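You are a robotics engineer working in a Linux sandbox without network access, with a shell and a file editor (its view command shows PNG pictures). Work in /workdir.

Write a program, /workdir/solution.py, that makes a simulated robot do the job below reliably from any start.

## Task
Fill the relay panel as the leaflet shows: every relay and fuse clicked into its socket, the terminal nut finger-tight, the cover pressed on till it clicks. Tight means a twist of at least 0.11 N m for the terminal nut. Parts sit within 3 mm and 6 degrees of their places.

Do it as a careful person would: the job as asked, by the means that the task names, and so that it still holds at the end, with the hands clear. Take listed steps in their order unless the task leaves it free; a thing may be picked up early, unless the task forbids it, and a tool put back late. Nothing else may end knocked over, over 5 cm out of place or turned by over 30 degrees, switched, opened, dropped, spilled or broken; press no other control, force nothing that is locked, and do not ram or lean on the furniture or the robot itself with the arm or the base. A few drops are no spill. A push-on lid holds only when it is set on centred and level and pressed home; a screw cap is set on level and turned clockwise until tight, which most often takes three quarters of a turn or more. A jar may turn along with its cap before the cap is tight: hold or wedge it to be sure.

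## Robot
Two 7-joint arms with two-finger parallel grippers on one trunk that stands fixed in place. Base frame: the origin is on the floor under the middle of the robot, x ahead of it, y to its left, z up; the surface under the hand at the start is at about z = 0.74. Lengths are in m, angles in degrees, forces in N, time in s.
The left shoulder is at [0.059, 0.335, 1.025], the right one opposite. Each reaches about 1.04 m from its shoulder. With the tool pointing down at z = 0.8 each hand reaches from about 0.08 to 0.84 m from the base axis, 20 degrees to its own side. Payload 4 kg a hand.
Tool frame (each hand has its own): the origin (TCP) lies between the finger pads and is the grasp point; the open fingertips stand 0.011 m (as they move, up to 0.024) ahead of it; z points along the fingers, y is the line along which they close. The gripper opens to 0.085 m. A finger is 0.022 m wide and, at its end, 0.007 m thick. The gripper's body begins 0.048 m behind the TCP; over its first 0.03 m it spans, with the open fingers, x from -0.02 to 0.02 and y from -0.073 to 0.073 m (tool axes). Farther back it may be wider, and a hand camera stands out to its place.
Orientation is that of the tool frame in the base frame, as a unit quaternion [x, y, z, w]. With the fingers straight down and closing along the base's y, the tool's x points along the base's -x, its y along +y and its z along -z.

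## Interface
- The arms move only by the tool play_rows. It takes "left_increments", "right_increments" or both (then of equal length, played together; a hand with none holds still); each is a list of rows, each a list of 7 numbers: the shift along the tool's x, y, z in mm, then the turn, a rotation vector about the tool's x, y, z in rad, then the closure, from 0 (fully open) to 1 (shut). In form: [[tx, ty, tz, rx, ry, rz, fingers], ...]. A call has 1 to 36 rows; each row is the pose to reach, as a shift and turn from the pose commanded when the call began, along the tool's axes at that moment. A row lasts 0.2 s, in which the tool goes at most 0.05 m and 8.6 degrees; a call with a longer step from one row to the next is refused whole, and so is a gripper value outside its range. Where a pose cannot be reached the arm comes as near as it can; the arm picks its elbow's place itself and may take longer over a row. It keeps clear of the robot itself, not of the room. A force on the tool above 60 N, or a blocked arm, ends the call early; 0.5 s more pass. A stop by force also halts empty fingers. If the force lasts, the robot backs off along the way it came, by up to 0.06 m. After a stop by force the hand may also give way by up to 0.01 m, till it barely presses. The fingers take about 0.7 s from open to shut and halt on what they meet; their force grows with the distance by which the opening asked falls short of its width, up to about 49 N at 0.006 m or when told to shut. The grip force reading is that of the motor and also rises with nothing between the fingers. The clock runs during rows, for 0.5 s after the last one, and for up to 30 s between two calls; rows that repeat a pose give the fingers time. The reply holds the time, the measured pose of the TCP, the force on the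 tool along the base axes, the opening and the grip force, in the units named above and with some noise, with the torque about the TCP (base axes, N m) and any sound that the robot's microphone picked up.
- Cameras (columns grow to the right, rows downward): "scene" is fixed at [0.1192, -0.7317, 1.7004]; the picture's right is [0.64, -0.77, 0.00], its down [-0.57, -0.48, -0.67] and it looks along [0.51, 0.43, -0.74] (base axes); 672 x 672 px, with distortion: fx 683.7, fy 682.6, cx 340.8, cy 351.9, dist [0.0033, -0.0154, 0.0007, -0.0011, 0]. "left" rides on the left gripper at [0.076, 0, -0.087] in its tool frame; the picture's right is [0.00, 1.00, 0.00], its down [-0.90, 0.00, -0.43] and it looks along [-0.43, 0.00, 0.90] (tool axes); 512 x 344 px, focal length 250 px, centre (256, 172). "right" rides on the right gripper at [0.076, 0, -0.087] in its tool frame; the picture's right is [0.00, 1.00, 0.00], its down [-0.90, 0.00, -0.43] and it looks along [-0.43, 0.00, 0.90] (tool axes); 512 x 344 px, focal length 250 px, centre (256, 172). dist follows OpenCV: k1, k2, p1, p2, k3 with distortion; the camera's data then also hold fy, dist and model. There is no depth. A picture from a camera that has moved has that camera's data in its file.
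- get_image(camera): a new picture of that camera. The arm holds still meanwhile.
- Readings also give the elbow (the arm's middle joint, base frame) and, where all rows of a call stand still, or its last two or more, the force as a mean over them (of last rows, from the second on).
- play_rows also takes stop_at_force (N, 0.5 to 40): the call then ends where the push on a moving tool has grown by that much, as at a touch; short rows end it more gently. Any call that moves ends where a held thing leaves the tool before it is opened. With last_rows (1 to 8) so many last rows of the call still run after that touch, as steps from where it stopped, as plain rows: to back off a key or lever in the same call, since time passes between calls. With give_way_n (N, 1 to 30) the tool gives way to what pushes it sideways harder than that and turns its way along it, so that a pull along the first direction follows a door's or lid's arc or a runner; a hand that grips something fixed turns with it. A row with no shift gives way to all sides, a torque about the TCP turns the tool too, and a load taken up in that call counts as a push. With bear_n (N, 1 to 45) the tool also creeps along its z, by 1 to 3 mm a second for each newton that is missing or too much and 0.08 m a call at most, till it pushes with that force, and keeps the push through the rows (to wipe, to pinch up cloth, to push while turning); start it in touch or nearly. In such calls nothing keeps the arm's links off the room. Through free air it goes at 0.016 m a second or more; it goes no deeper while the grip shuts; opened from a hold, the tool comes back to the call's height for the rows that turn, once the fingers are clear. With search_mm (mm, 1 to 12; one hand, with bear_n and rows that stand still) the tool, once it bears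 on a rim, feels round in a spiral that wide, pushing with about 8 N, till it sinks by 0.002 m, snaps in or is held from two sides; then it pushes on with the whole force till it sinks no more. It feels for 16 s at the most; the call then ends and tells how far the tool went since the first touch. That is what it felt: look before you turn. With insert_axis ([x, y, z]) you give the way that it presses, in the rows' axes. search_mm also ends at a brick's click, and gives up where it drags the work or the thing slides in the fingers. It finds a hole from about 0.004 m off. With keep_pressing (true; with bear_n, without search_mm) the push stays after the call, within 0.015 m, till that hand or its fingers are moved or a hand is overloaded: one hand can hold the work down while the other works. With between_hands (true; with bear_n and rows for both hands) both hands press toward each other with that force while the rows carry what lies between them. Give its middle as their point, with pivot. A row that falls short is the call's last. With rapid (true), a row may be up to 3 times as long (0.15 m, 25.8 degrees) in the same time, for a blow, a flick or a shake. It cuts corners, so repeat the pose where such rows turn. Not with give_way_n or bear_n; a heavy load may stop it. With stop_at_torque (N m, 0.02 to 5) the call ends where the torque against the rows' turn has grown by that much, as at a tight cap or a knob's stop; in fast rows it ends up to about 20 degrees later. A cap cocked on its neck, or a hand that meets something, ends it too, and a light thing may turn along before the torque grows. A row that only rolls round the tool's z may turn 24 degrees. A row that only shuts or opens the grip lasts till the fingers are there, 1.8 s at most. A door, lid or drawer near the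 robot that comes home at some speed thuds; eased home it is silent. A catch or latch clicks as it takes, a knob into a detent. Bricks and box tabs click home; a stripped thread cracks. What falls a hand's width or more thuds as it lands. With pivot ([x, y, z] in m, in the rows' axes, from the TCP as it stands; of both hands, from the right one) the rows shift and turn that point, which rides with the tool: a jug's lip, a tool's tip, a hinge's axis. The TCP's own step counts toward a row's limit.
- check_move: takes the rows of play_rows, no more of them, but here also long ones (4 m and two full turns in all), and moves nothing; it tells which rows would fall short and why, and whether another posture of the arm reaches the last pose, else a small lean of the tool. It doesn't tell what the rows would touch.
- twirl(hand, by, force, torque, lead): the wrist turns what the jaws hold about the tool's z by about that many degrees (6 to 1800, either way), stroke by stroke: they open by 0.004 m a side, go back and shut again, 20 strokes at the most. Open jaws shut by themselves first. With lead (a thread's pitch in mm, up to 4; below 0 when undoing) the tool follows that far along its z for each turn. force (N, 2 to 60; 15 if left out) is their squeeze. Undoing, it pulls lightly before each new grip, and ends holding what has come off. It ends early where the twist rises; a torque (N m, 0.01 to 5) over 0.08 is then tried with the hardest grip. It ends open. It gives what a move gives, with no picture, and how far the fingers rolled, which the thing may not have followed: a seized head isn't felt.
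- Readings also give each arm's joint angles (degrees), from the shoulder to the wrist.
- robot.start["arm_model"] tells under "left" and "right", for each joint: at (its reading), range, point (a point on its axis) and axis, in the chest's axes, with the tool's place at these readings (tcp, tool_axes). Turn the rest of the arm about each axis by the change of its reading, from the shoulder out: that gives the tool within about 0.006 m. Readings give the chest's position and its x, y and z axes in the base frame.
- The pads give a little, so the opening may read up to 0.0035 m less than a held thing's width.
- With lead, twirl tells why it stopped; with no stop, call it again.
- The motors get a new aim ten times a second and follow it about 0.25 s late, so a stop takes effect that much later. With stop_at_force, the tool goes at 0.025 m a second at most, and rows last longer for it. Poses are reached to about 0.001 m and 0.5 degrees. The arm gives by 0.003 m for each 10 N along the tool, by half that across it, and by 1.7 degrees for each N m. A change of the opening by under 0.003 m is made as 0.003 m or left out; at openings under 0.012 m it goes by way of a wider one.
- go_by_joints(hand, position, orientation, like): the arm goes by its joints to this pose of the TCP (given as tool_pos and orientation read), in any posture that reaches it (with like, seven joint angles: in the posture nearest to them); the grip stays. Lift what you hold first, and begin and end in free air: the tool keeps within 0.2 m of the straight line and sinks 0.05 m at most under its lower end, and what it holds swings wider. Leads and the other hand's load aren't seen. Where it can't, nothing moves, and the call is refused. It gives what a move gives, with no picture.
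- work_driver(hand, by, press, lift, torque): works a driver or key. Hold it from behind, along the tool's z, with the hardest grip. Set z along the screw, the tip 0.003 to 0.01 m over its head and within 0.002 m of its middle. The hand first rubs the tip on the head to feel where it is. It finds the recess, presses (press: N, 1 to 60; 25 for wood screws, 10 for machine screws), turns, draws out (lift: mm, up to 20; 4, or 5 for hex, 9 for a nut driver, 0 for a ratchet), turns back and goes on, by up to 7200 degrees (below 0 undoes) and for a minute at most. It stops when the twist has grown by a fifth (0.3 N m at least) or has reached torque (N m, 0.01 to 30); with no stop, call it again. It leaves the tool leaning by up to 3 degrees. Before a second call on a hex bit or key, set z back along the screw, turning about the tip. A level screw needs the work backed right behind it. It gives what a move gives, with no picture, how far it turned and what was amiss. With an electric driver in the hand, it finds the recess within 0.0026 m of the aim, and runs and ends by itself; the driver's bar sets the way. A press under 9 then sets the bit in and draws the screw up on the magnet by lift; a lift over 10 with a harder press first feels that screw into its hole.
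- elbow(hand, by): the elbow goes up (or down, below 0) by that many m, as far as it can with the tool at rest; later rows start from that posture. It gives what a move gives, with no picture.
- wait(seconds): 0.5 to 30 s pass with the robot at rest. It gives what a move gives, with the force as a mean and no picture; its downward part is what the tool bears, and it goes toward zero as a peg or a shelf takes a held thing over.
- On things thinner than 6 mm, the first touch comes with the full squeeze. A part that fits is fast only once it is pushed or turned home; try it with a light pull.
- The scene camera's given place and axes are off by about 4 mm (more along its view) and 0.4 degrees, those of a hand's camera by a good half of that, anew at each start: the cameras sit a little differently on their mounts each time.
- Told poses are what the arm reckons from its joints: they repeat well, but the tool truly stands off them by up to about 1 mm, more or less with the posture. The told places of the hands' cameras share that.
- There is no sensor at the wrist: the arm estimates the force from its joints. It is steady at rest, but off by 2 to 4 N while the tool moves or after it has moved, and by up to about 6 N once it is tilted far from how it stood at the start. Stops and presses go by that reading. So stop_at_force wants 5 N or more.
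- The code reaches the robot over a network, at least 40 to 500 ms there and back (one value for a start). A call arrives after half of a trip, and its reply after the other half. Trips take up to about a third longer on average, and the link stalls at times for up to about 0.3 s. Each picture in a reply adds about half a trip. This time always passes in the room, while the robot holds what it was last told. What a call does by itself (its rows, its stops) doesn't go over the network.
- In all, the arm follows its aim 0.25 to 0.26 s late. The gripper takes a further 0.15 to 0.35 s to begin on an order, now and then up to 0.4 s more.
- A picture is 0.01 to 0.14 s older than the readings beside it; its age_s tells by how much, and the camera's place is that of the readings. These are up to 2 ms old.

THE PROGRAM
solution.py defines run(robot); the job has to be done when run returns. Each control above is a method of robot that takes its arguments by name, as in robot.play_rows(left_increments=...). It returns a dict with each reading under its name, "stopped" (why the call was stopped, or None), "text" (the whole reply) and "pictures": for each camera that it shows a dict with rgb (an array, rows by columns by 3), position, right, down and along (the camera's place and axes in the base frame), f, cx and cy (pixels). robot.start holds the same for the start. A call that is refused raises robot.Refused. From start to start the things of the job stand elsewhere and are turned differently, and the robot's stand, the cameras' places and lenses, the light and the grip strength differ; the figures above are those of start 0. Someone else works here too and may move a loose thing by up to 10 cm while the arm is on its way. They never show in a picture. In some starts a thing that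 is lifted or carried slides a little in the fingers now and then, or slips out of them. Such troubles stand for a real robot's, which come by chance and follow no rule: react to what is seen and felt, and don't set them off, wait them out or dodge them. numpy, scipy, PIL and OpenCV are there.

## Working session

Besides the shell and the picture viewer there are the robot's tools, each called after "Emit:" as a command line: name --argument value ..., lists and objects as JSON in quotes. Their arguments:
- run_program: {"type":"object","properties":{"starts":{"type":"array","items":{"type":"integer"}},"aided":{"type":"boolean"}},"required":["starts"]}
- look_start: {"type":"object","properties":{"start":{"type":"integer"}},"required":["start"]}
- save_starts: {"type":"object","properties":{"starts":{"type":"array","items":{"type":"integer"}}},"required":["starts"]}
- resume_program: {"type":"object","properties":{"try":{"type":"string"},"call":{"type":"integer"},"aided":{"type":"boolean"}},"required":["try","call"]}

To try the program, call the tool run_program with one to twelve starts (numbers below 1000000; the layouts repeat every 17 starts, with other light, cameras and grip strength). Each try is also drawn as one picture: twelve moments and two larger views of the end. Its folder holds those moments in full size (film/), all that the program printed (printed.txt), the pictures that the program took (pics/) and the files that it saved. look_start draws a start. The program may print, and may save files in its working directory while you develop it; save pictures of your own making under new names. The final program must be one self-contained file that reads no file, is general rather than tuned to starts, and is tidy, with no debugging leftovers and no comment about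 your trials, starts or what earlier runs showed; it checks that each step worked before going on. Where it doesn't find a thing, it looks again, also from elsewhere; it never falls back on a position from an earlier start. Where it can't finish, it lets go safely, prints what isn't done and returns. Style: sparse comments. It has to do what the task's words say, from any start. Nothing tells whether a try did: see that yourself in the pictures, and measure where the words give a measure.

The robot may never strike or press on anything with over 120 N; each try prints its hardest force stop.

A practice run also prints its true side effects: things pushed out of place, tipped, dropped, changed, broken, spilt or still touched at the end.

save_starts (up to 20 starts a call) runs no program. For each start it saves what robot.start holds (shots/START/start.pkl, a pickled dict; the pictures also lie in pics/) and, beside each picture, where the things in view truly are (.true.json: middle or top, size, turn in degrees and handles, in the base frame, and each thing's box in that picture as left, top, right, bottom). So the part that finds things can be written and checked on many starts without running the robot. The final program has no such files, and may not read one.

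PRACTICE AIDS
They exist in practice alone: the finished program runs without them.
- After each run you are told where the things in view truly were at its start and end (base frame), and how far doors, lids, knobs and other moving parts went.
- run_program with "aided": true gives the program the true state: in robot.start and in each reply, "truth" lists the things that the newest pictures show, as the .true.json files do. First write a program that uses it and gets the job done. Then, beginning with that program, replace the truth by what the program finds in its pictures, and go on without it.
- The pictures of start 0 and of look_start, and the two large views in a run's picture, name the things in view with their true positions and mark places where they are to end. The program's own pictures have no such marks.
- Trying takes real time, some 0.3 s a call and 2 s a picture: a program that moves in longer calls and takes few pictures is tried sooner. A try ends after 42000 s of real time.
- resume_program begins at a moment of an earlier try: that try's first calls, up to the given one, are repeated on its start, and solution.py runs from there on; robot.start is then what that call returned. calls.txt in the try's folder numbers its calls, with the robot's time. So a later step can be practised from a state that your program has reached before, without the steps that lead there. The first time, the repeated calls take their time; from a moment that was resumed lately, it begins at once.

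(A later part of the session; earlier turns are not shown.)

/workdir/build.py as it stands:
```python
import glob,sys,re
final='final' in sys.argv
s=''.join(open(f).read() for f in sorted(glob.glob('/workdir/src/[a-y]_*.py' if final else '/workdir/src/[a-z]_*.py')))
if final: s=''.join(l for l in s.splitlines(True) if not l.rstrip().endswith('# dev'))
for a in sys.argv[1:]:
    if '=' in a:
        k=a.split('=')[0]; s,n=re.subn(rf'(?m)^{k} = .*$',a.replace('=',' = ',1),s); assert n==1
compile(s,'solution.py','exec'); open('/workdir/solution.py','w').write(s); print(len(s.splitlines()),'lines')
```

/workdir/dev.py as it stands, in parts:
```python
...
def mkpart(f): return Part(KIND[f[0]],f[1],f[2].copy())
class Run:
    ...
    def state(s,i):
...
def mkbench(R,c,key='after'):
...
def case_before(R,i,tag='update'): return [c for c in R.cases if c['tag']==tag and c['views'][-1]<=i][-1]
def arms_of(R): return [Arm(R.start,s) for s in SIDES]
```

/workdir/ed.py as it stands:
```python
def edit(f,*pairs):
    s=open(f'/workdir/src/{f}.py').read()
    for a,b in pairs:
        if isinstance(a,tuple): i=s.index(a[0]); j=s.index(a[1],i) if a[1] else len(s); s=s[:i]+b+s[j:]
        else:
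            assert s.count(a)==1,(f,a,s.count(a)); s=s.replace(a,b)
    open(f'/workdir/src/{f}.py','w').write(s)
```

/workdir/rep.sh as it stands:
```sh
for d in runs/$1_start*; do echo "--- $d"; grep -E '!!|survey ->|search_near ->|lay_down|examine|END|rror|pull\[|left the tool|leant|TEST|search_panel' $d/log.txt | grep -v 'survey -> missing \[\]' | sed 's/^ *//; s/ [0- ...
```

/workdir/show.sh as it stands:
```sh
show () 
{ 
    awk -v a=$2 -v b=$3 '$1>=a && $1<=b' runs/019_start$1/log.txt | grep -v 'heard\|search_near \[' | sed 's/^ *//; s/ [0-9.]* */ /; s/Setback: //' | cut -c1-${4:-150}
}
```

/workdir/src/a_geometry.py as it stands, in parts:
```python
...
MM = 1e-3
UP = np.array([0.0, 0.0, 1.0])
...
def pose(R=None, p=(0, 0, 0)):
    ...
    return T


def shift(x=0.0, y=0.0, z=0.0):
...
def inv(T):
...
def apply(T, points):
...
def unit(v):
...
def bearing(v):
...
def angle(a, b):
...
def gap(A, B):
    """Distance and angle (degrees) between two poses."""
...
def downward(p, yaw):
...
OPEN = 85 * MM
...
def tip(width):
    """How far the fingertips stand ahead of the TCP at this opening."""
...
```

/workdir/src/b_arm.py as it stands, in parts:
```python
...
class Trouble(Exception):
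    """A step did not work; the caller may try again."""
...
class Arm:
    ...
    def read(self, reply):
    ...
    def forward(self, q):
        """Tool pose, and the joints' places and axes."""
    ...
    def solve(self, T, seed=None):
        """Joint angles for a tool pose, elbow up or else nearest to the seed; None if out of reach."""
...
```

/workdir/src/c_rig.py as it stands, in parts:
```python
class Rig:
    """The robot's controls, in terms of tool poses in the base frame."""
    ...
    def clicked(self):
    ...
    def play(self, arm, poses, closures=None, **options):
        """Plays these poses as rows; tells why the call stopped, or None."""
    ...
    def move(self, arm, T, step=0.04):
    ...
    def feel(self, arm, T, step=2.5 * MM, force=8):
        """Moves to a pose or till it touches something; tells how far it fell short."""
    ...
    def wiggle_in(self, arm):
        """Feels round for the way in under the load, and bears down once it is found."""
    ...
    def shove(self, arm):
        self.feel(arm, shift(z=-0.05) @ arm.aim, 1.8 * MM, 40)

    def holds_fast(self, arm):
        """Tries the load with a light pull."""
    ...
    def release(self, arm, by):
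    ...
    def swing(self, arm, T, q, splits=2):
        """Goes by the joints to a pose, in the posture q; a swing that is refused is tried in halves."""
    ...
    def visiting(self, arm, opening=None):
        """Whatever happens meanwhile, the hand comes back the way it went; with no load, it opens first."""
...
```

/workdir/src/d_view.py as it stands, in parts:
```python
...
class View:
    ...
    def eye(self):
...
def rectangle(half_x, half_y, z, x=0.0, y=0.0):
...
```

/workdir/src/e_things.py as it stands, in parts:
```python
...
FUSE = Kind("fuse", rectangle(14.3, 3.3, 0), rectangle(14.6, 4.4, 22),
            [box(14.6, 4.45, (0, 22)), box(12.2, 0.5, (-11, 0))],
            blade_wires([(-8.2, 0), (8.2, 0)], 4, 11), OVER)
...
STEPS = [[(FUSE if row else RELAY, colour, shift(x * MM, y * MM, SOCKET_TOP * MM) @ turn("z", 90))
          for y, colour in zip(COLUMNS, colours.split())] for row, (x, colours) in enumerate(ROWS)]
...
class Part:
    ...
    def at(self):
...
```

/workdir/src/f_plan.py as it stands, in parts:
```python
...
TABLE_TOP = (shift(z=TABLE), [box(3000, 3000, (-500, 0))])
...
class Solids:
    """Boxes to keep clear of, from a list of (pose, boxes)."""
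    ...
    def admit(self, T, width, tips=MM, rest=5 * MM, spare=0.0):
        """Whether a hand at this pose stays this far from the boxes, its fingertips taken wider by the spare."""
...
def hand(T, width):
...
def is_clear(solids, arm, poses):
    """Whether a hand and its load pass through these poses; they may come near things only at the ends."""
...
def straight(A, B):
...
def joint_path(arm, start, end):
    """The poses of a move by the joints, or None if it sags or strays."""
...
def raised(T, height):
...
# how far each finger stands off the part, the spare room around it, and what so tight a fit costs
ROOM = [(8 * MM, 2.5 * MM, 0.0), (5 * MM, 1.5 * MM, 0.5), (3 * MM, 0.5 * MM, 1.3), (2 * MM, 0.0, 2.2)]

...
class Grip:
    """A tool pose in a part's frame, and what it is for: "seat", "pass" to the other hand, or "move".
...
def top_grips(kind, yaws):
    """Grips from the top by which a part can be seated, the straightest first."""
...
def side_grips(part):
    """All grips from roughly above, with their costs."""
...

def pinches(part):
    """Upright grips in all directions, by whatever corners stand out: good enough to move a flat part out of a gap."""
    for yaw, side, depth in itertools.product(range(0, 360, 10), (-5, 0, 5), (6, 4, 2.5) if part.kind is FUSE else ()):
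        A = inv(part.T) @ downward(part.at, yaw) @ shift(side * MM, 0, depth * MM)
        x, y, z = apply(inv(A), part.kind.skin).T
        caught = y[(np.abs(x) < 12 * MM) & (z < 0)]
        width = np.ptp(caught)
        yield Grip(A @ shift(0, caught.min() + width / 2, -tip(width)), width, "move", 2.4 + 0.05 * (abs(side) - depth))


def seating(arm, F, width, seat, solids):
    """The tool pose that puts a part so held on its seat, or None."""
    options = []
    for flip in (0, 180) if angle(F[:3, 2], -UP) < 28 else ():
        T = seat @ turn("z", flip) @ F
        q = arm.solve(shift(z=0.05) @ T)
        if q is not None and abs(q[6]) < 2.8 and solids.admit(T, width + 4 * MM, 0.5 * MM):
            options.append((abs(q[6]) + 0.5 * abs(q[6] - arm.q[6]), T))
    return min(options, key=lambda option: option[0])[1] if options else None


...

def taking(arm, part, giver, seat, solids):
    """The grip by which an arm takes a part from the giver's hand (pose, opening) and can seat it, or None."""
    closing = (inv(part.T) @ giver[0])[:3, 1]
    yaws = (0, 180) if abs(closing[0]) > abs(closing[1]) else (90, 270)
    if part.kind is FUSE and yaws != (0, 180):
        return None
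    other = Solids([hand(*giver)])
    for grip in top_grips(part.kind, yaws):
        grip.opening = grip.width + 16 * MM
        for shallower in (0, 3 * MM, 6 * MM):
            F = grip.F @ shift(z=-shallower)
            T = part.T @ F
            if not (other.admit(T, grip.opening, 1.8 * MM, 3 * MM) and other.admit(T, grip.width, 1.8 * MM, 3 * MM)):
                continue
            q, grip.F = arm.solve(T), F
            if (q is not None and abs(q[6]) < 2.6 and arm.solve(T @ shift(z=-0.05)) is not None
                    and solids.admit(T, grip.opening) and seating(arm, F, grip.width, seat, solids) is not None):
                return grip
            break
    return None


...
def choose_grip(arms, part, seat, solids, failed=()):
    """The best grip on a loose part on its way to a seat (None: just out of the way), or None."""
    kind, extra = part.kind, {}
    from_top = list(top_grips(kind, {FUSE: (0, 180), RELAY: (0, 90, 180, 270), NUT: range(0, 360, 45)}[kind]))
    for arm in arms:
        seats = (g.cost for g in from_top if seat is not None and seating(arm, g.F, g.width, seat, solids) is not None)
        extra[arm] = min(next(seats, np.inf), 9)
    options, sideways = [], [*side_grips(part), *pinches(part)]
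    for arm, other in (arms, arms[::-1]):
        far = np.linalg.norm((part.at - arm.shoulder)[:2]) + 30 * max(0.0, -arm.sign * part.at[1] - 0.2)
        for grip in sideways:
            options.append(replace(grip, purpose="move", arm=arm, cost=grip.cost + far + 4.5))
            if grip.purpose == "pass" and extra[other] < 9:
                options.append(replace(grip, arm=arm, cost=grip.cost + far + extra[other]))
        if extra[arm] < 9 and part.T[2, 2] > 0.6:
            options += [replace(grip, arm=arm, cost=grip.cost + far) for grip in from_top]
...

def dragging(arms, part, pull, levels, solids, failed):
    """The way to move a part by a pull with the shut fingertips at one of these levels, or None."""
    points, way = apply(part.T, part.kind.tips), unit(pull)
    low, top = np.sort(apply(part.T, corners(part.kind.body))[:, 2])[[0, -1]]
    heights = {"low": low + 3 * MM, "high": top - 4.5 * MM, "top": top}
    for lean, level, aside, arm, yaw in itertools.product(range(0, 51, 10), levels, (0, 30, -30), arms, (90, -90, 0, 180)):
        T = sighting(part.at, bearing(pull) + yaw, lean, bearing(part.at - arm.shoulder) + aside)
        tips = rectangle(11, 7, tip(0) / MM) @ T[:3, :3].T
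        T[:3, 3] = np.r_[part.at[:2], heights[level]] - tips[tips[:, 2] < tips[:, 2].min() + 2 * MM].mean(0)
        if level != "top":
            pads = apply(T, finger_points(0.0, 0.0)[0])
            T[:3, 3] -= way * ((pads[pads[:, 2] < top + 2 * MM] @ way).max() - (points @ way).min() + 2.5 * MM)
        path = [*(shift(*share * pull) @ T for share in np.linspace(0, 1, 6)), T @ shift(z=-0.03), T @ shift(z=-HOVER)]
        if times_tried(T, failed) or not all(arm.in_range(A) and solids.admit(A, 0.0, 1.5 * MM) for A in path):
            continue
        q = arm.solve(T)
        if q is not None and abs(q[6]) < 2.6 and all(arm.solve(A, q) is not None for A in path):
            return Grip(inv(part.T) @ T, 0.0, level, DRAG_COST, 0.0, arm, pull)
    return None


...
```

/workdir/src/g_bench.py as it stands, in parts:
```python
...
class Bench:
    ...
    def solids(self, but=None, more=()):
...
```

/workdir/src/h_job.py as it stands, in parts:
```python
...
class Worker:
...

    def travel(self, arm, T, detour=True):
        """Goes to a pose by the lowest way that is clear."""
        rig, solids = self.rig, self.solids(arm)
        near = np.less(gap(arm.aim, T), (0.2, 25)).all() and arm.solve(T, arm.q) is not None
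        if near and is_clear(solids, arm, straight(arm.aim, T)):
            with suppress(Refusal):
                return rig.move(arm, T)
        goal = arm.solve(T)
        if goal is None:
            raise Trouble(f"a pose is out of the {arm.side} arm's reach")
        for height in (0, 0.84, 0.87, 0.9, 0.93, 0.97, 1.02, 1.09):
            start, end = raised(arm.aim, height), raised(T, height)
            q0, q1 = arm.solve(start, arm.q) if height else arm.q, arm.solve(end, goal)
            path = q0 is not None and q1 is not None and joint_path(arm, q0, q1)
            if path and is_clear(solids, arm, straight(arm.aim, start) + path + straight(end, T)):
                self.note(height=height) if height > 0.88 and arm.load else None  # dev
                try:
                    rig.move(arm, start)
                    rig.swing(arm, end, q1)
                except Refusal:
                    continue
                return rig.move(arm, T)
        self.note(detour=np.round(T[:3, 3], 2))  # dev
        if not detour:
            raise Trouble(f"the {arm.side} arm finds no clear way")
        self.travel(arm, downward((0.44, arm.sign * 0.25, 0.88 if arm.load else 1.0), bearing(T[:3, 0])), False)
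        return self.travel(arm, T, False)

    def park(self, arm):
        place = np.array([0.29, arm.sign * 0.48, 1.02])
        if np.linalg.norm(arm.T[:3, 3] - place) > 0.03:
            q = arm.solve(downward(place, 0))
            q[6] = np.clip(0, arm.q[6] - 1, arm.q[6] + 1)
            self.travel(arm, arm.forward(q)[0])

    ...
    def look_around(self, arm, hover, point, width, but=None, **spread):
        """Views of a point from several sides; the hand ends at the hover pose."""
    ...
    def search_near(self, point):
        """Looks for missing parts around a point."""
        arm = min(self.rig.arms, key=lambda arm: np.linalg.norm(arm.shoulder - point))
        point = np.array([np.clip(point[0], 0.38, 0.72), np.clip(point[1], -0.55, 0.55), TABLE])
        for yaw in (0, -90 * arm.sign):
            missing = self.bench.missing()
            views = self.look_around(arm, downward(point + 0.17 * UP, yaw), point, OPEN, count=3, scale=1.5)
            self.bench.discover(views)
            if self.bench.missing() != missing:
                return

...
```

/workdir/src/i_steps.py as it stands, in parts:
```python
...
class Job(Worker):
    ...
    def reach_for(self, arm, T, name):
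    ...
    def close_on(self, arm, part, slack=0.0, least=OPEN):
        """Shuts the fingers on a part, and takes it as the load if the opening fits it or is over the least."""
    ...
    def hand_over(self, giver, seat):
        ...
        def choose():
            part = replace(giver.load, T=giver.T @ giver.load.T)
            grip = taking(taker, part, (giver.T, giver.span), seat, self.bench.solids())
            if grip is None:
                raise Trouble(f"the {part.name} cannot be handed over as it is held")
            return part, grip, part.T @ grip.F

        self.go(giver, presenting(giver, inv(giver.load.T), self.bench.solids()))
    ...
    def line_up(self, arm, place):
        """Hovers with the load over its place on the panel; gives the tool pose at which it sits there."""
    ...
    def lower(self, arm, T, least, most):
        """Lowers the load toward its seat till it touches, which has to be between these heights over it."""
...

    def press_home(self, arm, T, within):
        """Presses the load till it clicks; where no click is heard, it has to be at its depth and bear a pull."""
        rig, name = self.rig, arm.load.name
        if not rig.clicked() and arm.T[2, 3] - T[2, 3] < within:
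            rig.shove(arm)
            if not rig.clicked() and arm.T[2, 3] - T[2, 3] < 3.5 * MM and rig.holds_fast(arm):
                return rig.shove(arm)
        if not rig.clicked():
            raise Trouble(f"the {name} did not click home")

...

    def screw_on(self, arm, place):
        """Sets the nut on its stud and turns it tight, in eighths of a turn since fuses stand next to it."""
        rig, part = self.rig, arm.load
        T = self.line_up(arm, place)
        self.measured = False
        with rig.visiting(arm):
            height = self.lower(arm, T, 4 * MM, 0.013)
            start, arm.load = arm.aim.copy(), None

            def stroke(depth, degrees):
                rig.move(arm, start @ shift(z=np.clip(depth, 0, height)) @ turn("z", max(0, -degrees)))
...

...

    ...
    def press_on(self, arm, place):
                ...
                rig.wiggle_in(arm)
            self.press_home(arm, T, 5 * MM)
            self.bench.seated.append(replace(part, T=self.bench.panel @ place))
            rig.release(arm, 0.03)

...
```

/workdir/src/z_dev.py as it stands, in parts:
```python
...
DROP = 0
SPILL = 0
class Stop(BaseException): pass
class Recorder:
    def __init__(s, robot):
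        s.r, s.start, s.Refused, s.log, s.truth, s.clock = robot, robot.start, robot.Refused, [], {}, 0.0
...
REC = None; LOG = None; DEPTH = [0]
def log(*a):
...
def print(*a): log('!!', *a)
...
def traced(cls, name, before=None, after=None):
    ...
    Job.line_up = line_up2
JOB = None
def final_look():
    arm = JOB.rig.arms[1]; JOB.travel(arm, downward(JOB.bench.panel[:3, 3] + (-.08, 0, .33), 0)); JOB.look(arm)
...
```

```bash
cd /workdir && cat > t.py <<'E'
from dev import *
from scipy.optimize import nnls
rows=[];data=[]
for s in (16,33,50,13,15,1):
    R=Run(f'020_start{s}'); arm=arms_of(R)[1]
    idx=[i for i,e in enumerate(R.L) if e[0]=='play_rows' and len(e[1].get('right_increments',[]))==4 and e[1]['right_increments'][1]==e[1]['right_increments'][3] and e[1]['right_increments'][0][6]==1.0]
    k=[i for i in idx if 'snap' in R.L[i][2]['text']][0]; a,b=k,idx[-1]-1
    if b<=a: continue
    def get(i):
        r=R.L[i][2]; arm.read(r); return arm.T.copy(),np.r_[r['right_contact_force'],r['right_wrist_torque']],arm.q.copy()
    Ta,wa,qa=get(a);Tb,wb,qb=get(b)
    dx=np.r_[Tb[:3,3]-Ta[:3,3]+[0,0,.003*(b-a)],Rotation.from_matrix(Tb[:3,:3]@Ta[:3,:3].T).as_rotvec()]
    F,pl,di=arm.forward(qb); J=np.vstack([np.cross(di,F[:3,3]-pl).T,di.T]); w=wb-wa
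    W=np.r_[1,1,1,.2,.2,.2]
    rows.append((W[:,None]*J*(J.T@w),W*dx)); data.append((s,J,w,dx,Tb,arm.shoulder))
c,res=nnls(np.vstack([r[0] for r in rows]),np.concatenate([r[1] for r in rows]))
print('compliance deg/Nm',np.degrees(c),res)
for s,J,w,dx,T,sh in data:
    C=J*c@J.T; print(s,'w',w,'dx',dx[:3]*1e3,np.degrees(dx[3:]),'pred',(C@w)[:3]*1e3,np.degrees((C@w)[3:]))
    K=np.linalg.inv(C+1e-9*np.eye(6))[:3,:3]; d=np.linalg.solve(K,[0,0,-1]); print('    straight',d/abs(d[2]), 'free',C[:,2]/C[2,2],1e3*C[2,2], unit((sh-T[:3,3])[:2]))
E
OMP_NUM_THREADS=1 python t.py
```

```text
compliance deg/Nm [0.17  0.109 0.226 0.    0.    0.275 0.   ] 0.004768044210663766
16 w [-10.4   -4.9   29.5   -0.14   0.47   0.09] dx [ 0.   0.1 20.9] [-0.081 -0.251 -0.149] pred [-0.338 -0.646 21.165] [ 0.017 -0.684 -0.033]
    straight [ 0.194  0.026 -1.   ] free [ 0.188  0.213  1.     0.606 -1.301  0.169] 0.8196915892090122 [-0.937 -0.349]
33 w [-8.5  -3.5  24.   -0.34  0.48 -0.1 ] dx [-0.1  0.  17.8] [-0.081 -0.242  0.026] pred [-0.678 -1.957 17.49 ] [-0.166 -0.455 -0.197]
    straight [ 0.22 -0.05 -1.  ] free [ 0.179  0.128  1.     0.483 -1.214  0.052] 0.8218033096056047 [-0.937 -0.349]
50 w [-4.8  -1.8  12.5   0.03  0.11  0.13] dx [0.  0.  8.9] [-0.172 -0.013 -0.081] pred [-0.525 -0.559  9.49 ] [-0.068 -0.249 -0.116]
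    straight [ 0.25  -0.125 -1.   ] free [ 0.168  0.051  1.     0.35  -1.142 -0.068] 0.8267031259446307 [-0.937 -0.35 ]
13 w [-5.2  -2.2  14.2   0.01  0.16  0.07] dx [ 0.  0. 12.] [ 0.081 -0.081  0.   ] pred [-0.24   1.298 10.225] [ 0.136 -0.386  0.137]
    straight [ 0.17   0.108 -1.   ] free [ 0.193  0.298  1.     0.702 -1.389  0.276] 0.8283823694106165 [-0.939 -0.344]
15 w [-5.6  -4.   18.5   0.13  0.1   0.09] dx [ 0.  -0.1 14.9] [ 0.405 -0.243 -0.162] pred [ 0.769  0.653 15.356] [ 0.353 -0.603  0.027]
    straight [ 0.147  0.112 -1.   ] free [ 0.172  0.247  1.     0.834 -1.199  0.152] 0.9277703533732391 [-0.88  -0.474]
1 w [-8.8  -6.8  22.4   0.    0.07  0.03] dx [ 0.  -0.1 17.8] [ 0.324 -0.162  0.001] pred [-0.624  0.201 16.905] [ 0.244 -0.449  0.088]
    straight [ 0.138  0.132 -1.   ] free [ 0.133  0.297  1.     0.979 -1.138  0.206] 0.8830586950928175 [-0.83  -0.558]
```

```bash
cd /workdir && sed -n 1,135p src/e_things.py | cut -c1-170; grep -n "HAND_BOXES\|def tip\|def finger_boxes\|def closure_for\|^WRIST\|^OPEN\|^TABLE" -A3 src/a_geometry.py | head -50
```

```text
# ---------------------------------------------------------------- the things on the table

PITCH = 46
SOCKET_TOP = 43
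# rows as the leaflet orders them: place across the panel (mm), and the parts from left to right
ROWS = [(46, "grey black purple black grey"), (-8, "red yellow orange green blue"), (-47, "green blue yellow red orange")]
COLUMNS = [14 + PITCH * k for k in (2, 1, 0, -1, -2)]
STUD = (-28, -112)
LEAD, TORQUE = 1.25 * MM, 0.2
SOCKET_SIZES = [(16, 16), (6.6, 17.6), (6.6, 17.6)]


def socket_boxes(rows, columns, top):
    return [box((x - a, x + a), (y - b, y + b), (0, top)) for x, (a, b) in zip(rows, SOCKET_SIZES) for y in columns]


def top_wires(boxes):
    return [wire for b in boxes for wire in loop(corners(b)[[1, 3, 7, 5]])]


PANEL_SOCKETS = socket_boxes([x for x, _ in ROWS], COLUMNS, SOCKET_TOP)
PANEL_BOXES = [box(90, 150, (0, 8)), box(78.5, 133.5, (0, 22)), box(74.5, 129.5, (0, 28)), *PANEL_SOCKETS,
               box((STUD[0] - 10, STUD[0] + 10), (STUD[1] - 10, STUD[1] + 10), (0, 48)),
               box((78, 120), (-107, -93), (0, 22)), box((92, 126), (-118, -82), (0, 3))]
PANEL = Shape(rectangle(78.3, 133.3, 8), rectangle(78.3, 133.3, 21),
              top_wires([PANEL_BOXES[0], *PANEL_SOCKETS]) + loop(polygon(8, 11.5, 44, *STUD)), 14 * MM)
PANEL_PROBES = [("black", 0.028, [(box(78, 133, 0), 1)]),
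                ("wood", 0.008, [(box(90, 150, 0), 6), (box(80, 135, 0), -4), (box(110, 170, 0), -2)])]

WALLS = [box((380, 900), 2000, (0, 2000)), box(2000, (-1200, -670), (0, 2000))]

TRAY_BOXES = [box(85, 120, (0, 8)), *socket_boxes((48, -18, -62), PITCH * np.arange(-2, 3), 21)]
TRAY = Shape(rectangle(85, 120, 0), rectangle(85, 120, 7), top_wires(TRAY_BOXES[1:]), 14 * MM)
TRAY_PROBES = [("cream", 0.012, [(box(85, 120, 0), 4), (box(110, 145, 0), -4)])]

COVER_PROBES = [("glass", 0.04, [(box(130, 76, 0), 2.5), (box(165, 110, 0), -2)]),
                ("black", 0.066, [(box(40, 7, 0), 1), (box(55, 22, 0), -1)])]

# the leaflet stands like a tent; its frame lies under the middle of its foot edge, x to the back
LEAFLET_FACE = turn("y", 29.5)
LEAFLET_BOXES = [box((0, 110), 210, (0, 305))]
LEAFLET = Shape(rectangle(96, 210, 0, 96), rectangle(1, 210, 265, 151), step=20 * MM)
LEAFLET_PROBES = [("cream", 0.003, [(box((0, 12), 208, 0), 1), (box((-15, -1), 208, 0), -1),
                                    (box((0, 40), (215, 260), 0), -0.5), (box((0, 40), (-260, -215), 0), -0.5)])]


def best_views(views, point, count):
    """The views that show a point, nearest first."""
    return sorted((v for v in views if v.shows(point)), key=lambda v: np.linalg.norm(v.eye - point))[:count]


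def find_flat(views, shape, probes, yaws, least):
    """The pose of a thing that stands level on the table, or None if it shows less clearly than that."""
    T, score = search_flat(views, probes, yaws)
    if score < least:
        return None
    return adjust(views, [shape], [T], (8, 8, 0, 0, 0, 3), (7, 7, 6, 5, 4, 3, 2, 2, 1.5, 1.5))[0]


# ---------------------------------------------------------------- the loose parts

def blade_wires(places, half, length):
    ends = [np.array([(x - half, y, 0), (x - half, y, -length), (x + half, y, -length), (x + half, y, 0)]) * MM
            for x, y in places]
    return [wire for ring in ends for wire in loop(ring)[:3]]


class Kind:
    """A sort of part, gripped by its first box. That looks the same after each of the turns; the wires tell them apart."""

    def __init__(self, name, low, high, boxes, wires=(), turns=(np.eye(3),), step=4 * MM):
        self.name, self.boxes = name, boxes
        self.body = body = boxes[0]
        self.bare, self.whole = Shape(low, high), Shape(low, high, wires, step)
        self.skin = np.vstack([skin(b, 2 * step) for b in boxes])
        self.middle = self.bare.middle
        self.turns = [shift(*self.middle) @ pose(R) @ shift(*-self.middle) for R in turns]
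        self.tips = np.vstack([low, high, *(corners(b) for b in self.boxes[1:])])
        self.length = body[1, 2] - self.tips[:, 2].min()
        self.prongs = corners(boxes[-1])[::2] * (0.45, 0.94, 1)
        cells = (np.indices((10, 10, 10)).reshape(3, -1).T + 0.5) / 10
        self.filling = body[0] + cells * (body[1] - body[0])


CUBE_TURNS = [axes(z, np.roll(np.abs(z), k)) for z in np.r_[np.eye(3), -np.eye(3)] for k in (1, 2)]
OVER = [np.eye(3), np.diag([1, -1, -1])]
RELAY = Kind("relay", rectangle(13.7, 13.7, 0.3), rectangle(13.7, 13.7, 25.7),
             [box(14, 14, (0, 26)), box(11.2, 8.5, (-12, 0))],
             blade_wires(itertools.product((-8, 8), repeat=2), 3.1, 12), CUBE_TURNS)
FUSE = Kind("fuse", rectangle(14.3, 3.3, 0), rectangle(14.6, 4.4, 22),
            [box(14.6, 4.45, (0, 22)), box(12.2, 0.5, (-11, 0))],
            blade_wires([(-8.2, 0), (8.2, 0)], 4, 11), OVER)
NUT = Kind("nut", polygon(8, 11, 0), polygon(8, 10.7, 18), [box(11, 11, (0, 19))], turns=OVER)
COVER = Kind("cover", rectangle(40, 7, 55), rectangle(40, 7, 77), [box(40, 7, (55, 77)), box(133.5, 78.5, (0, 55))],
             loop(rectangle(133.3, 78.3, 0)) + loop(rectangle(133.3, 78.3, 54.5)), step=10 * MM)
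KINDS = {"grey": [RELAY], "black": [RELAY], "purple": [RELAY], "red": [FUSE, NUT],
         "orange": [FUSE], "yellow": [FUSE], "green": [FUSE], "blue": [FUSE]}
# the leaflet's steps in their order: each part with its place on the panel
STEPS = [[(FUSE if row else RELAY, colour, shift(x * MM, y * MM, SOCKET_TOP * MM) @ turn("z", 90))
          for y, colour in zip(COLUMNS, colours.split())] for row, (x, colours) in enumerate(ROWS)]
STEPS += [[(NUT, "red", shift(*np.multiply(STUD, MM), 44 * MM) @ turn("z", 112.5))],
          [(COVER, "black", shift(z=22 * MM) @ turn("z", 90))]]
ANY_WAY = Rotation.from_quat(np.random.default_rng(0).standard_normal((5000, 4))).as_matrix()
LYING = np.array([(turn("z", yaw) @ turn("x", 90))[:3, :3] for yaw in range(0, 360, 10)])


@dataclass(eq=False)
class Part:
    kind: Kind
    colour: str
    T: np.ndarray
    quality: float = 0.0

    @property
    def name(self):
        return f"{self.colour} {self.kind.name}" if self.kind in (RELAY, FUSE) else self.kind.name

    @property
    def at(self):
        return apply(self.T, self.kind.middle)


def sunk(points):
    """A prior against poses that put these points into the table."""
    return lambda poses: 40 * np.maximum(0, TABLE - MM - (poses[:, 2, :3] @ points.T + poses[:, 2, 3:]).min(1))


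FACE_X, FACE_Y = np.mgrid[-10:11, -10:11]


def face_score(views, T, score):
    """The mean score of the upright pictures (a pixel a mm) of a face at this pose, by how squarely it is seen."""
    points = apply(T, np.dstack([FACE_X, FACE_Y, 0 * FACE_X]).reshape(-1, 3) * MM)
134:OPEN = 85 * MM
135:WRIST = 309.5 * MM
136-CAMERA_AT = np.array([76, 0, -87]) * MM
137-CAMERA_AXES = axes([-0.4305, 0, 0.9026], [0, 1, 0])
138:HAND_BOXES = [box(20, 76, (-100, -48)), box(40, 43, (-310, -95)), box((-56, -30), 19, (-122, -80)),
139-              box((68, 102), 16, (-120, -79)), box((38, 70), 8, (-128, -100)), box((36, 90), 46, (-163, -136)),
140-              box(62, 62, (-370, -250))]
141-
--
143:def closure_for(width):
144-    return float(np.clip(1 - width / OPEN, 0, 1))
145-
146-
147:def tip(width):
148-    """How far the fingertips stand ahead of the TCP at this opening."""
149-    return math.sqrt(0.0570 ** 2 - (width / 2 - 0.005) ** 2) - 0.0326
150-
--
152:def finger_boxes(width):
153-    w, t = width / 2 / MM, tip(width) / MM
154-    out = []
155-    for s in (-1, 1):
```

```bash
cd /workdir && grep -c 'cannot be handed' runs/019_start*/log.txt | grep -v ':0'; grep -n 'cannot be handed\|no clear way\|out of the .* reach\|did not get there' runs/019_start*/log.txt | sed 's/runs.019_start//; s/.log.txt:[0-9]*: */ /; s/ [0-9.]* *!! Setback://' | cut -c1-70 | tr '\n' ';'; echo; . ./show.sh; show 15 225 300 150 | head -40
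```

```text
runs/019_start15/log.txt:12
runs/019_start16/log.txt:1
runs/019_start4/log.txt:2
runs/019_start9/log.txt:7
15 221  a pose is out of the right arm's reach.;15 370  the black relay cannot be handed over as it is held.;15 373  the black relay cannot be handed over as it is held.;15 374  the black relay cannot be handed over as it is held.;15 497  the left arm finds no clear way.;15 497  the left arm finds no clear way.;15 589 the black relay cannot be handed over as it is held.;15 592 the black relay cannot be handed over as it is held.;15 593 the black relay cannot be handed over as it is held.;15 617 the black relay cannot be handed over as it is held.;15 620 the black relay cannot be handed over as it is held.;15 621 the black relay cannot be handed over as it is held.;15 645 the black relay cannot be handed over as it is held.;15 648 the black relay cannot be handed over as it is held.;15 649 the black relay cannot be handed over as it is held.;16 118  a pose is out of the left arm's reach.;16 381  the left hand did not get there (stopped in row 1 (left hand):;16 1055 the yellow fuse cannot be handed over as it is held.;16 1077 the left arm finds no clear way.;16 1077 the left arm finds no clear way.;3 336  a pose is out of the right arm's reach.;3 347  a pose is out of the right arm's reach.;3 1235 the right hand did not get there (out of reach).;3 1457 the right hand did not get there (out of reach).;3 1731 the right hand did not get there (out of reach).;4 184  the black relay cannot be handed over as it is held.;4 185  the black relay cannot be handed over as it is held.;4 938 a pose is out of the left arm's reach.;7 917 a pose is out of the right arm's reach.;7 985 a pose is out of the right arm's reach.;9 131  the grey relay cannot be handed over as it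 is held.;9 1132 the yellow fuse cannot be handed over as it is held.;9 1133 the yellow fuse cannot be handed over as it is held.;9 1134 the yellow fuse cannot be handed over as it is held.;9 1154 the yellow fuse cannot be handed over as it is held.;9 1155 the yellow fuse cannot be handed over as it is held.;9 1156 the yellow fuse cannot be handed over as it is held.;
267 560.7  survey -> missing []
267 560.7  plan -> purple relay at [ 0.643 -0.011  0.791] q0.53 tilt90 err [0.6 1.5 0.7] t90 right move c5.5 w38 o54 lean4
267 560.7  pick purple relay
275 589.8   plan -> purple relay at [ 0.643 -0.01   0.79 ] q0.63 tilt91 err [ 1.1  1.9 -0.4] t90 right move c5.4 w38 o54 lean5
279 596.5   close_on -> 37.5 F[-0.2  1.2 -0.1]
281 599.0   lay_down right
286 611.8  plan -> purple relay at [0.465 0.011 0.756] q0.63 tilt90 err [-177.5   23.1  -34.4] t90 right pass c1.0 w28 o44 lean0
286 611.8  pick purple relay
294 620.8   plan -> purple relay at [0.465 0.013 0.754] q0.71 tilt91 err [ 0.5  1.7 -0.5] t90 right pass c0.9 w28 o44 lean1
298 627.3   close_on -> 28.1 F[-0.2  0.9  1.8]
300 629.9  hand_over right
```

```bash
cd /workdir && . ./show.sh; show 15 355 378 150 | cut -c1-140; show 15 480 500 140; show 9 1120 1136 140;  show 16 112 120 110; cat > t.py <<'E'
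from dev import *
def why(arm,part,giver,seat,solids):
    closing = (inv(part.T) @ giver[0])[:3, 1]
    yaws = (0, 180) if abs(closing[0]) > abs(closing[1]) else (90, 270)
    other=Solids([hand(*giver)]); out=[]
    for grip in top_grips(part.kind,yaws):
        grip.opening=grip.width+16*MM; w='g'
        for sh in (0,.003,.006):
            F=grip.F@shift(z=-sh); T=part.T@F
            if not (other.admit(T, grip.opening, 1.8 * MM, 3 * MM) and other.admit(T, grip.width, 1.8 * MM, 3 * MM)): continue
            q=arm.solve(T)
            w='q' if q is None else 'r' if abs(q[6])>2.6 else 'b' if arm.solve(T@shift(z=-.05)) is None else 's' if not solids.admit(T,grip.opening) else 'S' if seating(arm,F,grip.width,seat,solids) is None else '+'
            break
        out.append(w)
    return ''.join(out)
for name,i,n in (('019_start15',370,3),('019_start15',589,3),('019_start9',1132,None),('019_start9',131,0),('019_start4',184,1),('019_start16',1055,None)):
    R=Run(name); c=case_before(R,i,'load'); u=case_before(R,i); arms=arms_of(R); st=R.state(i)
    if c['views'][-1]<i-8: print(name,i,'before measuring'); continue
    g=arms[c['side']=='right']; t=arms[c['side']!='right']
    b=mkbench(R,u); b.loose=[]; b.seated=[]
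    for key in ('before','after'):
        p=mkpart(c[key]); inh=p.T.copy(); p.T=st[g.side][0]@p.T
        seats=[R.panel@pl for s in STEPS for k,col,pl in s if k is p.kind and col==p.colour]
        print(name,i,key,g.side,np.round(inh[:3,3]*1e3,1),round(angle(inh[:3,2],-UP)),np.round(p.at,3),[why(t,p,(st[g.side][0],c['span']),s,Solids(u['fixtures']+[TABLE_TOP])) for s in seats])
E
OMP_NUM_THREADS=1 python t.py
```

```text
357 723.0   plan -> black relay at [0.459 0.002 0.753] q0.53 tilt91 err [ 0.7  0.4 -1.1] t90 left pass c0.9 w28 o44 lean1
361 729.8   close_on -> 28.1 F[0.9 1.1 2.4]
363 732.5  hand_over left
370 749.1   measure_load -> black relay at [0.46  0.003 0.81 ] q0.42 tilt43 err [ 0.3  0.1 -0.8] t45 in hand [-4.1  0.  17.2] 88.3
370 749.1  !! the black relay cannot be handed over as it is held.
370 749.1  hand_over left
373 754.0  !! the black relay cannot be handed over as it is held.
373 754.0  hand_over left
374 754.0  !! the black relay cannot be handed over as it is held.
374 754.0  lay_down left
485 966.7   measure_load -> black relay at [ 0.461 -0.006  0.911] q0.22 tilt100 err [-0.3 -0.6 -1.4] t100 in hand [ 0.2  0.  20.4] 175.0
491 986.8   close_on -> 28.1 F[-0.1  4.1  3.5]
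495 989.1   measure_load -> black relay at [ 0.461 -0.005  0.91 ] q0.37 tilt100 err [-0.   0.7  0.2] t100 in hand [-1.1  0.  22.8] 17.1
496 990.5  insert left
497 994.8    note detour=[ 0.72 -0.04  0.87]
497 994.8    note detour=[0.44 0.25 0.88]
497 994.8  !! the left arm finds no clear way.
497 994.8  insert left
497 994.8    note detour=[ 0.72 -0.04  0.87]
497 994.8    note detour=[0.44 0.25 0.88]
497 994.8  !! the left arm finds no clear way.
497 994.8  lay_down left
497 994.8   note height=0.93
1124 plan -> yellow fuse at [0.626 0.292 0.757] q0.64 tilt66 err [0.1 0.3 0.8] t60 left pass c5.7 w29 o45 lean14
1128 close_on -> 29.6 F[ 1.7 -3.2  0.1]
1130 hand_over left
1132 !! the yellow fuse cannot be handed over as it is held.
1132 hand_over left
1133 !! the yellow fuse cannot be handed over as it is held.
1133 hand_over left
1134 !! the yellow fuse cannot be handed over as it is held.
1134 lay_down left
112 219.6   measure_load -> grey relay at [0.459 0.001 0.829] q0.19 tilt45 err [-0.7  0.  -0.2] t45 in hand [-
113 221.3  insert right
113 221.3   TEST SPILL grey relay
117 234.2  !! the grey relay slipped out of the right hand.
118 238.7  !! a pose is out of the left arm's reach.
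019_start15 370 before left [ 8.1 -0.  17.6] 90 [ 0.46  -0.002  0.815] ['SSSSSSSrSSgggggggggggg', 'SS+++++r++gggggggggggg']
019_start15 370 after left [ 8.9 -0.  17.6] 88 [ 0.46  -0.001  0.815] ['SSgggggggggggggggggggg', 'SSgggggggggggggggggggg']
019_start15 589 before left [ 8.  -0.  17.4] 90 [ 0.46  -0.002  0.815] ['SSSSSSgggggggggggggggg', 'SS++++gggggggggggggggg']
019_start15 589 after left [ 8.4 -0.  18. ] 87 [ 0.46  -0.001  0.815] ['SSgggggggggggggggggggg', 'SSgggggggggggggggggggg']
019_start9 1132 before measuring
019_start9 131 before right [1.2 0.  7.7] 150 [ 0.461 -0.004  0.873] ['++++++++++++++++++q++q', 'SSSSSSSSSSSSSS++++q++q']
019_start9 131 after right [ 1.7  0.  12.8] 178 [0.461 0.001 0.864] ['ssssssssssssssssssssss', 'ssssssssssssssssssssss']
019_start4 184 before right [ 0.5  0.  33.9] 0 [0.46  0.    0.909] ['gggggggggggggggggggggg', 'gggggggggggggggggggggg']
019_start4 184 after right [-1.5 -0.  -1.4] 178 [ 0.46  -0.008  0.914] ['SSSSSSSSSSSSSSgggggggg', 'SSSSSSSSSSSSSSgggggggg']
019_start16 1055 before right [ 3.8  0.  13.6] 160 [0.46  0.004 0.849] ['++++++++++++++++++b++b', '++++++++++++++++++b++b']
019_start16 1055 after right [ 6.8  0.  12.1] 175 [0.46  0.002 0.844] ['ssssssssssssssssssssss', 'ssssssssssssssssssssss']
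```

```bash
cd /workdir && cat > t.py <<'E'
from ed import edit
edit('f_plan',
 ('ROOM = [(8 * MM, 2.5 * MM, 0.0), (5 * MM, 1.5 * MM, 0.5), (3 * MM, 0.5 * MM, 1.3), (2 * MM, 0.0, 2.2)]',
  'ROOM = [(8 * MM, 2.5 * MM, 0.0), (5 * MM, 1.5 * MM, 0.5), (3 * MM, 0.5 * MM, 1.3), (5 * MM, 0.0, 1.7), (2 * MM, 0.0, 2.2)]'),
 (('def pinches(part):','def seating'),'''def pinches(part, lane):
    """Upright grips in all directions, by whatever corners stand out: good enough to move a fuse out of a gap."""
    for yaw, depth in itertools.product(range(0, 360, 10), (6, 4, 2.5) if part.kind is FUSE else ()):
        for side in (-5, 0, 5) if yaw % 90 else range(-7, 8):
            A = inv(part.T) @ downward(part.at, lane + yaw) @ shift(side * MM, 0, depth * MM)
            x, y, z = apply(inv(A), part.kind.skin).T
            caught = y[(np.abs(x) < 12 * MM) & (z < 0)]
            width = np.ptp(caught)
            yield Grip(A @ shift(0, caught.min() + width / 2, -tip(width)), width, "move", 2.2 + 0.05 * (abs(side) - depth))


'''),
 ('[*side_grips(part), *pinches(part)]','[*side_grips(part), *pinches(part, 0 if seat is None else bearing(seat[:3, 0]))]'),
 ('def taking(arm, part, giver, seat, solids):','def taking(arm, part, giver, seat, solids, margin=1.8 * MM):'),
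 ('if not (other.admit(T, grip.opening, 1.8 * MM, 3 * MM) and other.admit(T, grip.width, 1.8 * MM, 3 * MM)):',
  'if not all(other.admit(T, width, margin, margin + 1.2 * MM) for width in (grip.opening, grip.width)):'),
 ('def dragging(','''def touching(T, point):
    """The pose, turned like this one, in which the lowest edge of the shut fingertips is at a point."""
    tips = rectangle(11, 7, tip(0) / MM) @ T[:3, :3].T
    return pose(T[:3, :3], point - tips[tips[:, 2] < tips[:, 2].min() + 2 * MM].mean(0))


def dragging('''),
 ('''        tips = rectangle(11, 7, tip(0) / MM) @ T[:3, :3].T
        T[:3, 3] = np.r_[part.at[:2], heights[level]] - tips[tips[:, 2] < tips[:, 2].min() + 2 * MM].mean(0)
''','''        T = touching(T, np.r_[part.at[:2], heights[level]])
'''))
edit('c_rig',
 ('''        self.feel(arm, shift(z=-0.05) @ arm.aim, 1.8 * MM, 40)
''','''        """Presses down firmly. The arm yields on a slant, so an aim toward the shoulder keeps the force upright."""
        inward = unit((arm.shoulder - arm.aim[:3, 3]) * (1, 1, 0))
        self.feel(arm, shift(*0.055 * (0.15 * inward - UP)) @ arm.aim, 1.8 * MM, 40)
'''))
edit('h_job',
 (('    def travel(','    def park('),'''    def take_way(self, arm, T):
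        """Goes to a pose by the lowest way that is clear; False if there is none."""
        rig, solids = self.rig, self.solids(arm)
        near = np.less(gap(arm.aim, T), (0.2, 25)).all() and arm.solve(T, arm.q) is not None
        if near and is_clear(solids, arm, straight(arm.aim, T)):
            with suppress(Refusal):
                rig.move(arm, T)
                return True
        goal = arm.solve(T)
        if goal is None:
            raise Trouble(f"a pose is out of the {arm.side} arm's reach")
        for height in (0, 0.84, 0.87, 0.9, 0.93, 0.97, 1.02, 1.09):
            start, end = raised(arm.aim, height), raised(T, height)
            q0, q1 = arm.solve(start, arm.q) if height else arm.q, arm.solve(end, goal)
            path = q0 is not None and q1 is not None and joint_path(arm, q0, q1)
            if path and is_clear(solids, arm, straight(arm.aim, start) + path + straight(end, T)):
                self.note(height=height) if height > 0.88 and arm.load else None  # dev
                try:
                    rig.move(arm, start)
                    rig.swing(arm, end, q1)
                except Refusal:
                    continue
                rig.move(arm, T)
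                return True
        self.note(detour=np.round(T[:3, 3], 2))  # dev
        return False

    def travel(self, arm, T):
        """Goes to a pose, if need be by way of the free room on the arm's own side."""
        if self.take_way(arm, T):
            return
        for yaw, height in itertools.product((0, 90, -90), (0.88, 1.0) if arm.load else (1.0,)):
            via = downward((0.44, arm.sign * 0.25, height), bearing(T[:3, 0]) + yaw)
            if arm.solve(via) is not None and self.take_way(arm, via) and self.take_way(arm, T):
                return
        raise Trouble(f"the {arm.side} arm finds no clear way")

'''),
 ('''        for yaw in (0, -90 * arm.sign):
            missing = self.bench.missing()
            views = self.look_around(arm, downward(point + 0.17 * UP, yaw), point, OPEN, count=3, scale=1.5)
''','''        away = (point - arm.shoulder) * (1, 1, 0)
        over = point + 0.17 * UP - unit(away) * max(0.0, np.linalg.norm(away) - 0.66)
        for yaw in (0, -90 * arm.sign):
            missing = self.bench.missing()
            views = self.look_around(arm, downward(over, yaw), point, OPEN, count=3, scale=1.5)
'''))
edit('i_steps',
 ('''            grip = taking(taker, part, (giver.T, giver.span), seat, self.bench.solids())
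            if grip is None:
                raise Trouble(f"the {part.name} cannot be handed over as it is held")
            return part, grip, part.T @ grip.F
''','''            for margin in (1.8 * MM, MM):
                if grip := taking(taker, part, (giver.T, giver.span), seat, self.bench.solids(), margin):
                    return part, grip, part.T @ grip.F
            raise Trouble(f"the {part.name} cannot be handed over as it is held")
'''),
 (('    def press_home(','    def screw_on('),'''    def press_top(self, arm, part, T):
        """Presses a part that sticks in its socket with the shut fingertips; if it does not click, it is gripped anew."""
        rig, opening, above = self.rig, arm.width, arm.aim
        top = touching(T, apply(part.T, part.kind.body[1] * UP))
        rig.grip(arm, 0)
        for shift_x in (0, 6 * MM, -6 * MM):
            rig.move(arm, shift(z=0.02) @ top @ shift(shift_x))
            if rig.feel(arm, shift(z=-5 * MM) @ top @ shift(shift_x), MM, 6) > 2 * MM:
                rig.shove(arm)
            rig.move(arm, shift(z=0.02) @ arm.aim, 0.01)
            if rig.clicked():
                return
        rig.move(arm, above)
        rig.grip(arm, opening + 4 * MM)
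        self.reach_for(arm, shift(z=2 * MM) @ T, part.name)
        self.close_on(arm, part)
        raise Trouble(f"the {part.name} did not click home")

    def insert(self, arm, place):
        """Presses a relay or fuse into its socket till it clicks."""
        rig, part = self.rig, replace(arm.load, T=self.bench.panel @ place)
        T = self.line_up(arm, place)
        self.measured, rig.sounds = False, ""
        with rig.visiting(arm):
            self.lower(arm, T, 0, 0.0145)
            rig.wiggle_in(arm)
            if not rig.clicked() and arm.T[2, 3] - T[2, 3] < 7 * MM:
                rig.shove(arm)
            if not rig.clicked() and not rig.holds_fast(arm):
                raise Trouble(f"the {part.name} did not go into its socket")
            rig.release(arm, 7 * MM if part.kind is FUSE else 4 * MM)
            rig.move(arm, shift(z=T[2, 3] + 0.035 - arm.aim[2, 3]) @ arm.aim, 0.015)
            if not rig.clicked():
                self.press_top(arm, part, T)
            self.bench.seated.append(part)

'''),
 ('''            self.press_home(arm, T, 5 * MM)
''','''            for _ in range(2):
                if not rig.clicked() and arm.T[2, 3] - T[2, 3] < 5 * MM:
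                    rig.shove(arm)
            if not rig.clicked():
                raise Trouble("the cover did not click home")
'''))
E
python t.py && cat > t.py <<'E'
from dev import *
for name,i in (('019_start3',1250),('019_start7',1166),('019_start9',1300)):
    R=Run(name); c=case_before(R,i); b=mkbench(R,c); arms=arms_of(R)
    p=min(b.loose,key=lambda p:np.linalg.norm(p.at-c['around']))
    seat=[R.panel@pl for s in STEPS for k,col,pl in s if k is p.kind and col==p.colour][0]
    t=time.time(); S=Solids(c['fixtures']+[TABLE_TOP]+[(q.T,q.kind.boxes) for q in b.loose if q is not p]); failed=[]
    for k in range(3):
        g=choose_grip(arms,p,seat,S,failed)
        print(name,p.name,g and (g.arm.side,g.purpose,round(g.cost,2),round(g.width*1e3,1),round(g.opening*1e3),apply(inv(R.panel),(p.T@g.F)[:3,3])*1e3),round(time.time()-t,1))
        if g: failed.append(p.T@g.F)
E
OMP_NUM_THREADS=1 python t.py
```

```text
019_start3 red fuse ('right', 'move', np.float64(8.75), np.float64(33.4), 43, array([-27.712, -28.509,  58.95 ])) 1.0
019_start3 red fuse ('right', 'move', np.float64(10.75), np.float64(33.4), 43, array([-27.712, -28.509,  58.95 ])) 2.5
019_start3 red fuse ('right', 'move', np.float64(12.75), np.float64(33.4), 43, array([-27.712, -28.509,  58.95 ])) 3.9
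019_start7 orange fuse ('right', 'move', np.float64(8.37), np.float64(33.2), 39, array([-27.644, -17.262,  58.485])) 2.0
019_start7 orange fuse ('right', 'move', np.float64(10.37), np.float64(33.2), 39, array([-27.644, -17.262,  58.485])) 4.7
019_start7 orange fuse ('right', 'move', np.float64(12.37), np.float64(33.2), 39, array([-27.644, -17.262,  58.485])) 7.5
019_start9 red fuse ('left', 'pass', np.float64(1.4), np.float64(29.2), 45, array([-173.025,   64.49 ,   25.881])) 0.1
019_start9 red fuse ('left', 'pass', np.float64(2.36), np.float64(29.2), 45, array([-175.725,   62.917,   27.647])) 0.3
019_start9 red fuse ('left', 'pass', np.float64(3.4), np.float64(29.2), 45, array([-173.025,   64.49 ,   25.881])) 0.5
```

```bash
cd /workdir && grep -c "def press_top" src/i_steps.py && cat > t.py <<'E'
from dev import *
R=Run('019_start9'); arms=arms_of(R)
cs=[c for c in R.cases if c['tag']=='update' and any(f[1]=='orange' and abs(f[2][:2,3]-R.panel[:2,3]).max()<.13 and f[2][2,3]>.76 for f in c['after'])]
for c in cs[:1]+cs[-1:]:
    b=mkbench(R,c); p=[q for q in b.loose if q.colour=='orange' and q.at[2]>.77][0]
    seat=[R.panel@pl for s in STEPS for k,col,pl in s if k is p.kind and col==p.colour][0]
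    S=Solids(c['fixtures']+[TABLE_TOP]+[(q.T,q.kind.boxes) for q in b.loose if q is not p])
    g=choose_grip(arms,p,seat,S)
    print(c['views'][-1],p.name,g and (g.arm.side,g.purpose,round(g.cost,2),round(g.width*1e3,1),round(g.opening*1e3),apply(inv(R.panel),(p.T@g.F)[:3,3])*1e3))
E
OMP_NUM_THREADS=1 python t.py
python - <<'E'
from ed import edit
edit('z_dev',('SPILL = 0\n','SPILL = 0\nSTICK = 0\nPROBE = 0\n'),
("JOB = None\n",'''    traced(Job, 'press_top', lambda s, arm, part, T: part.name, lambda s, r, arm, part, T: 'clicked')
    wiggle, shove, holds = Rig.wiggle_in, Rig.shove, Rig.holds_fast; fake = [0]; stuck = set()
    def wiggle2(s, arm):
        n = len(JOB.bench.seated)
        if STICK and n in (1, 3, 6, 12) and n not in stuck:
            stuck.add(n); fake[0] = 1; log('TEST STICK')
            return s.play(arm, [arm.aim] * 5, bear_n=8, search_mm=4, insert_axis=(-arm.aim[2, :3]).tolist())
        wiggle(s, arm)
        if PROBE and s.clicked() and n < 15 and n not in stuck:
            inward = unit((arm.shoulder - arm.aim[:3, 3]) * (1, 1, 0)); side = np.cross(UP, inward); B = np.array([inward, side, UP]); Fs = []
            for v in (-20 * UP, 3 * inward, 2 * side, 20 * UP - 3 * inward - 2 * side):
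                v = inv(arm.aim)[:3, :3] @ v
                r = REC.play_rows(**{arm.side + '_increments': [[*(v * f).tolist(), 0, 0, 0, arm.closure] for f in (.5, 1, 1, 1)]}); Fs.append(B @ r[arm.side + '_contact_force'])
            log('PROBE', arm.side, round(np.linalg.norm((arm.shoulder - arm.aim[:3, 3])[:2]), 2), round(angle(arm.aim[:3, 2], -UP)), *np.round([Fs[0] - Fs[3], Fs[1] - Fs[0], Fs[2] - Fs[1]], 1).ravel())
    def holds2(s, arm):
        r = holds(s, arm) if not fake[0] else True
        fake[0] = 0; return r
    Rig.wiggle_in, Rig.holds_fast, Rig.shove = wiggle2, holds2, lambda s, arm: None if fake[0] else shove(s, arm)
JOB = None
'''))
E
sed -i "s/grep -E '!!|survey ->/grep -E '!!|press_top|survey ->/" rep.sh; python build.py SPILL=3 STICK=1 PROBE=1
```

```text
1
610 orange fuse ('right', 'move', np.float64(8.42), np.float64(37.1), 43, array([-27.452,  30.103,  58.893]))
1368 orange fuse ('right', 'move', np.float64(8.42), np.float64(35.8), 42, array([-27.649,  30.331,  58.818]))
2280 lines
```

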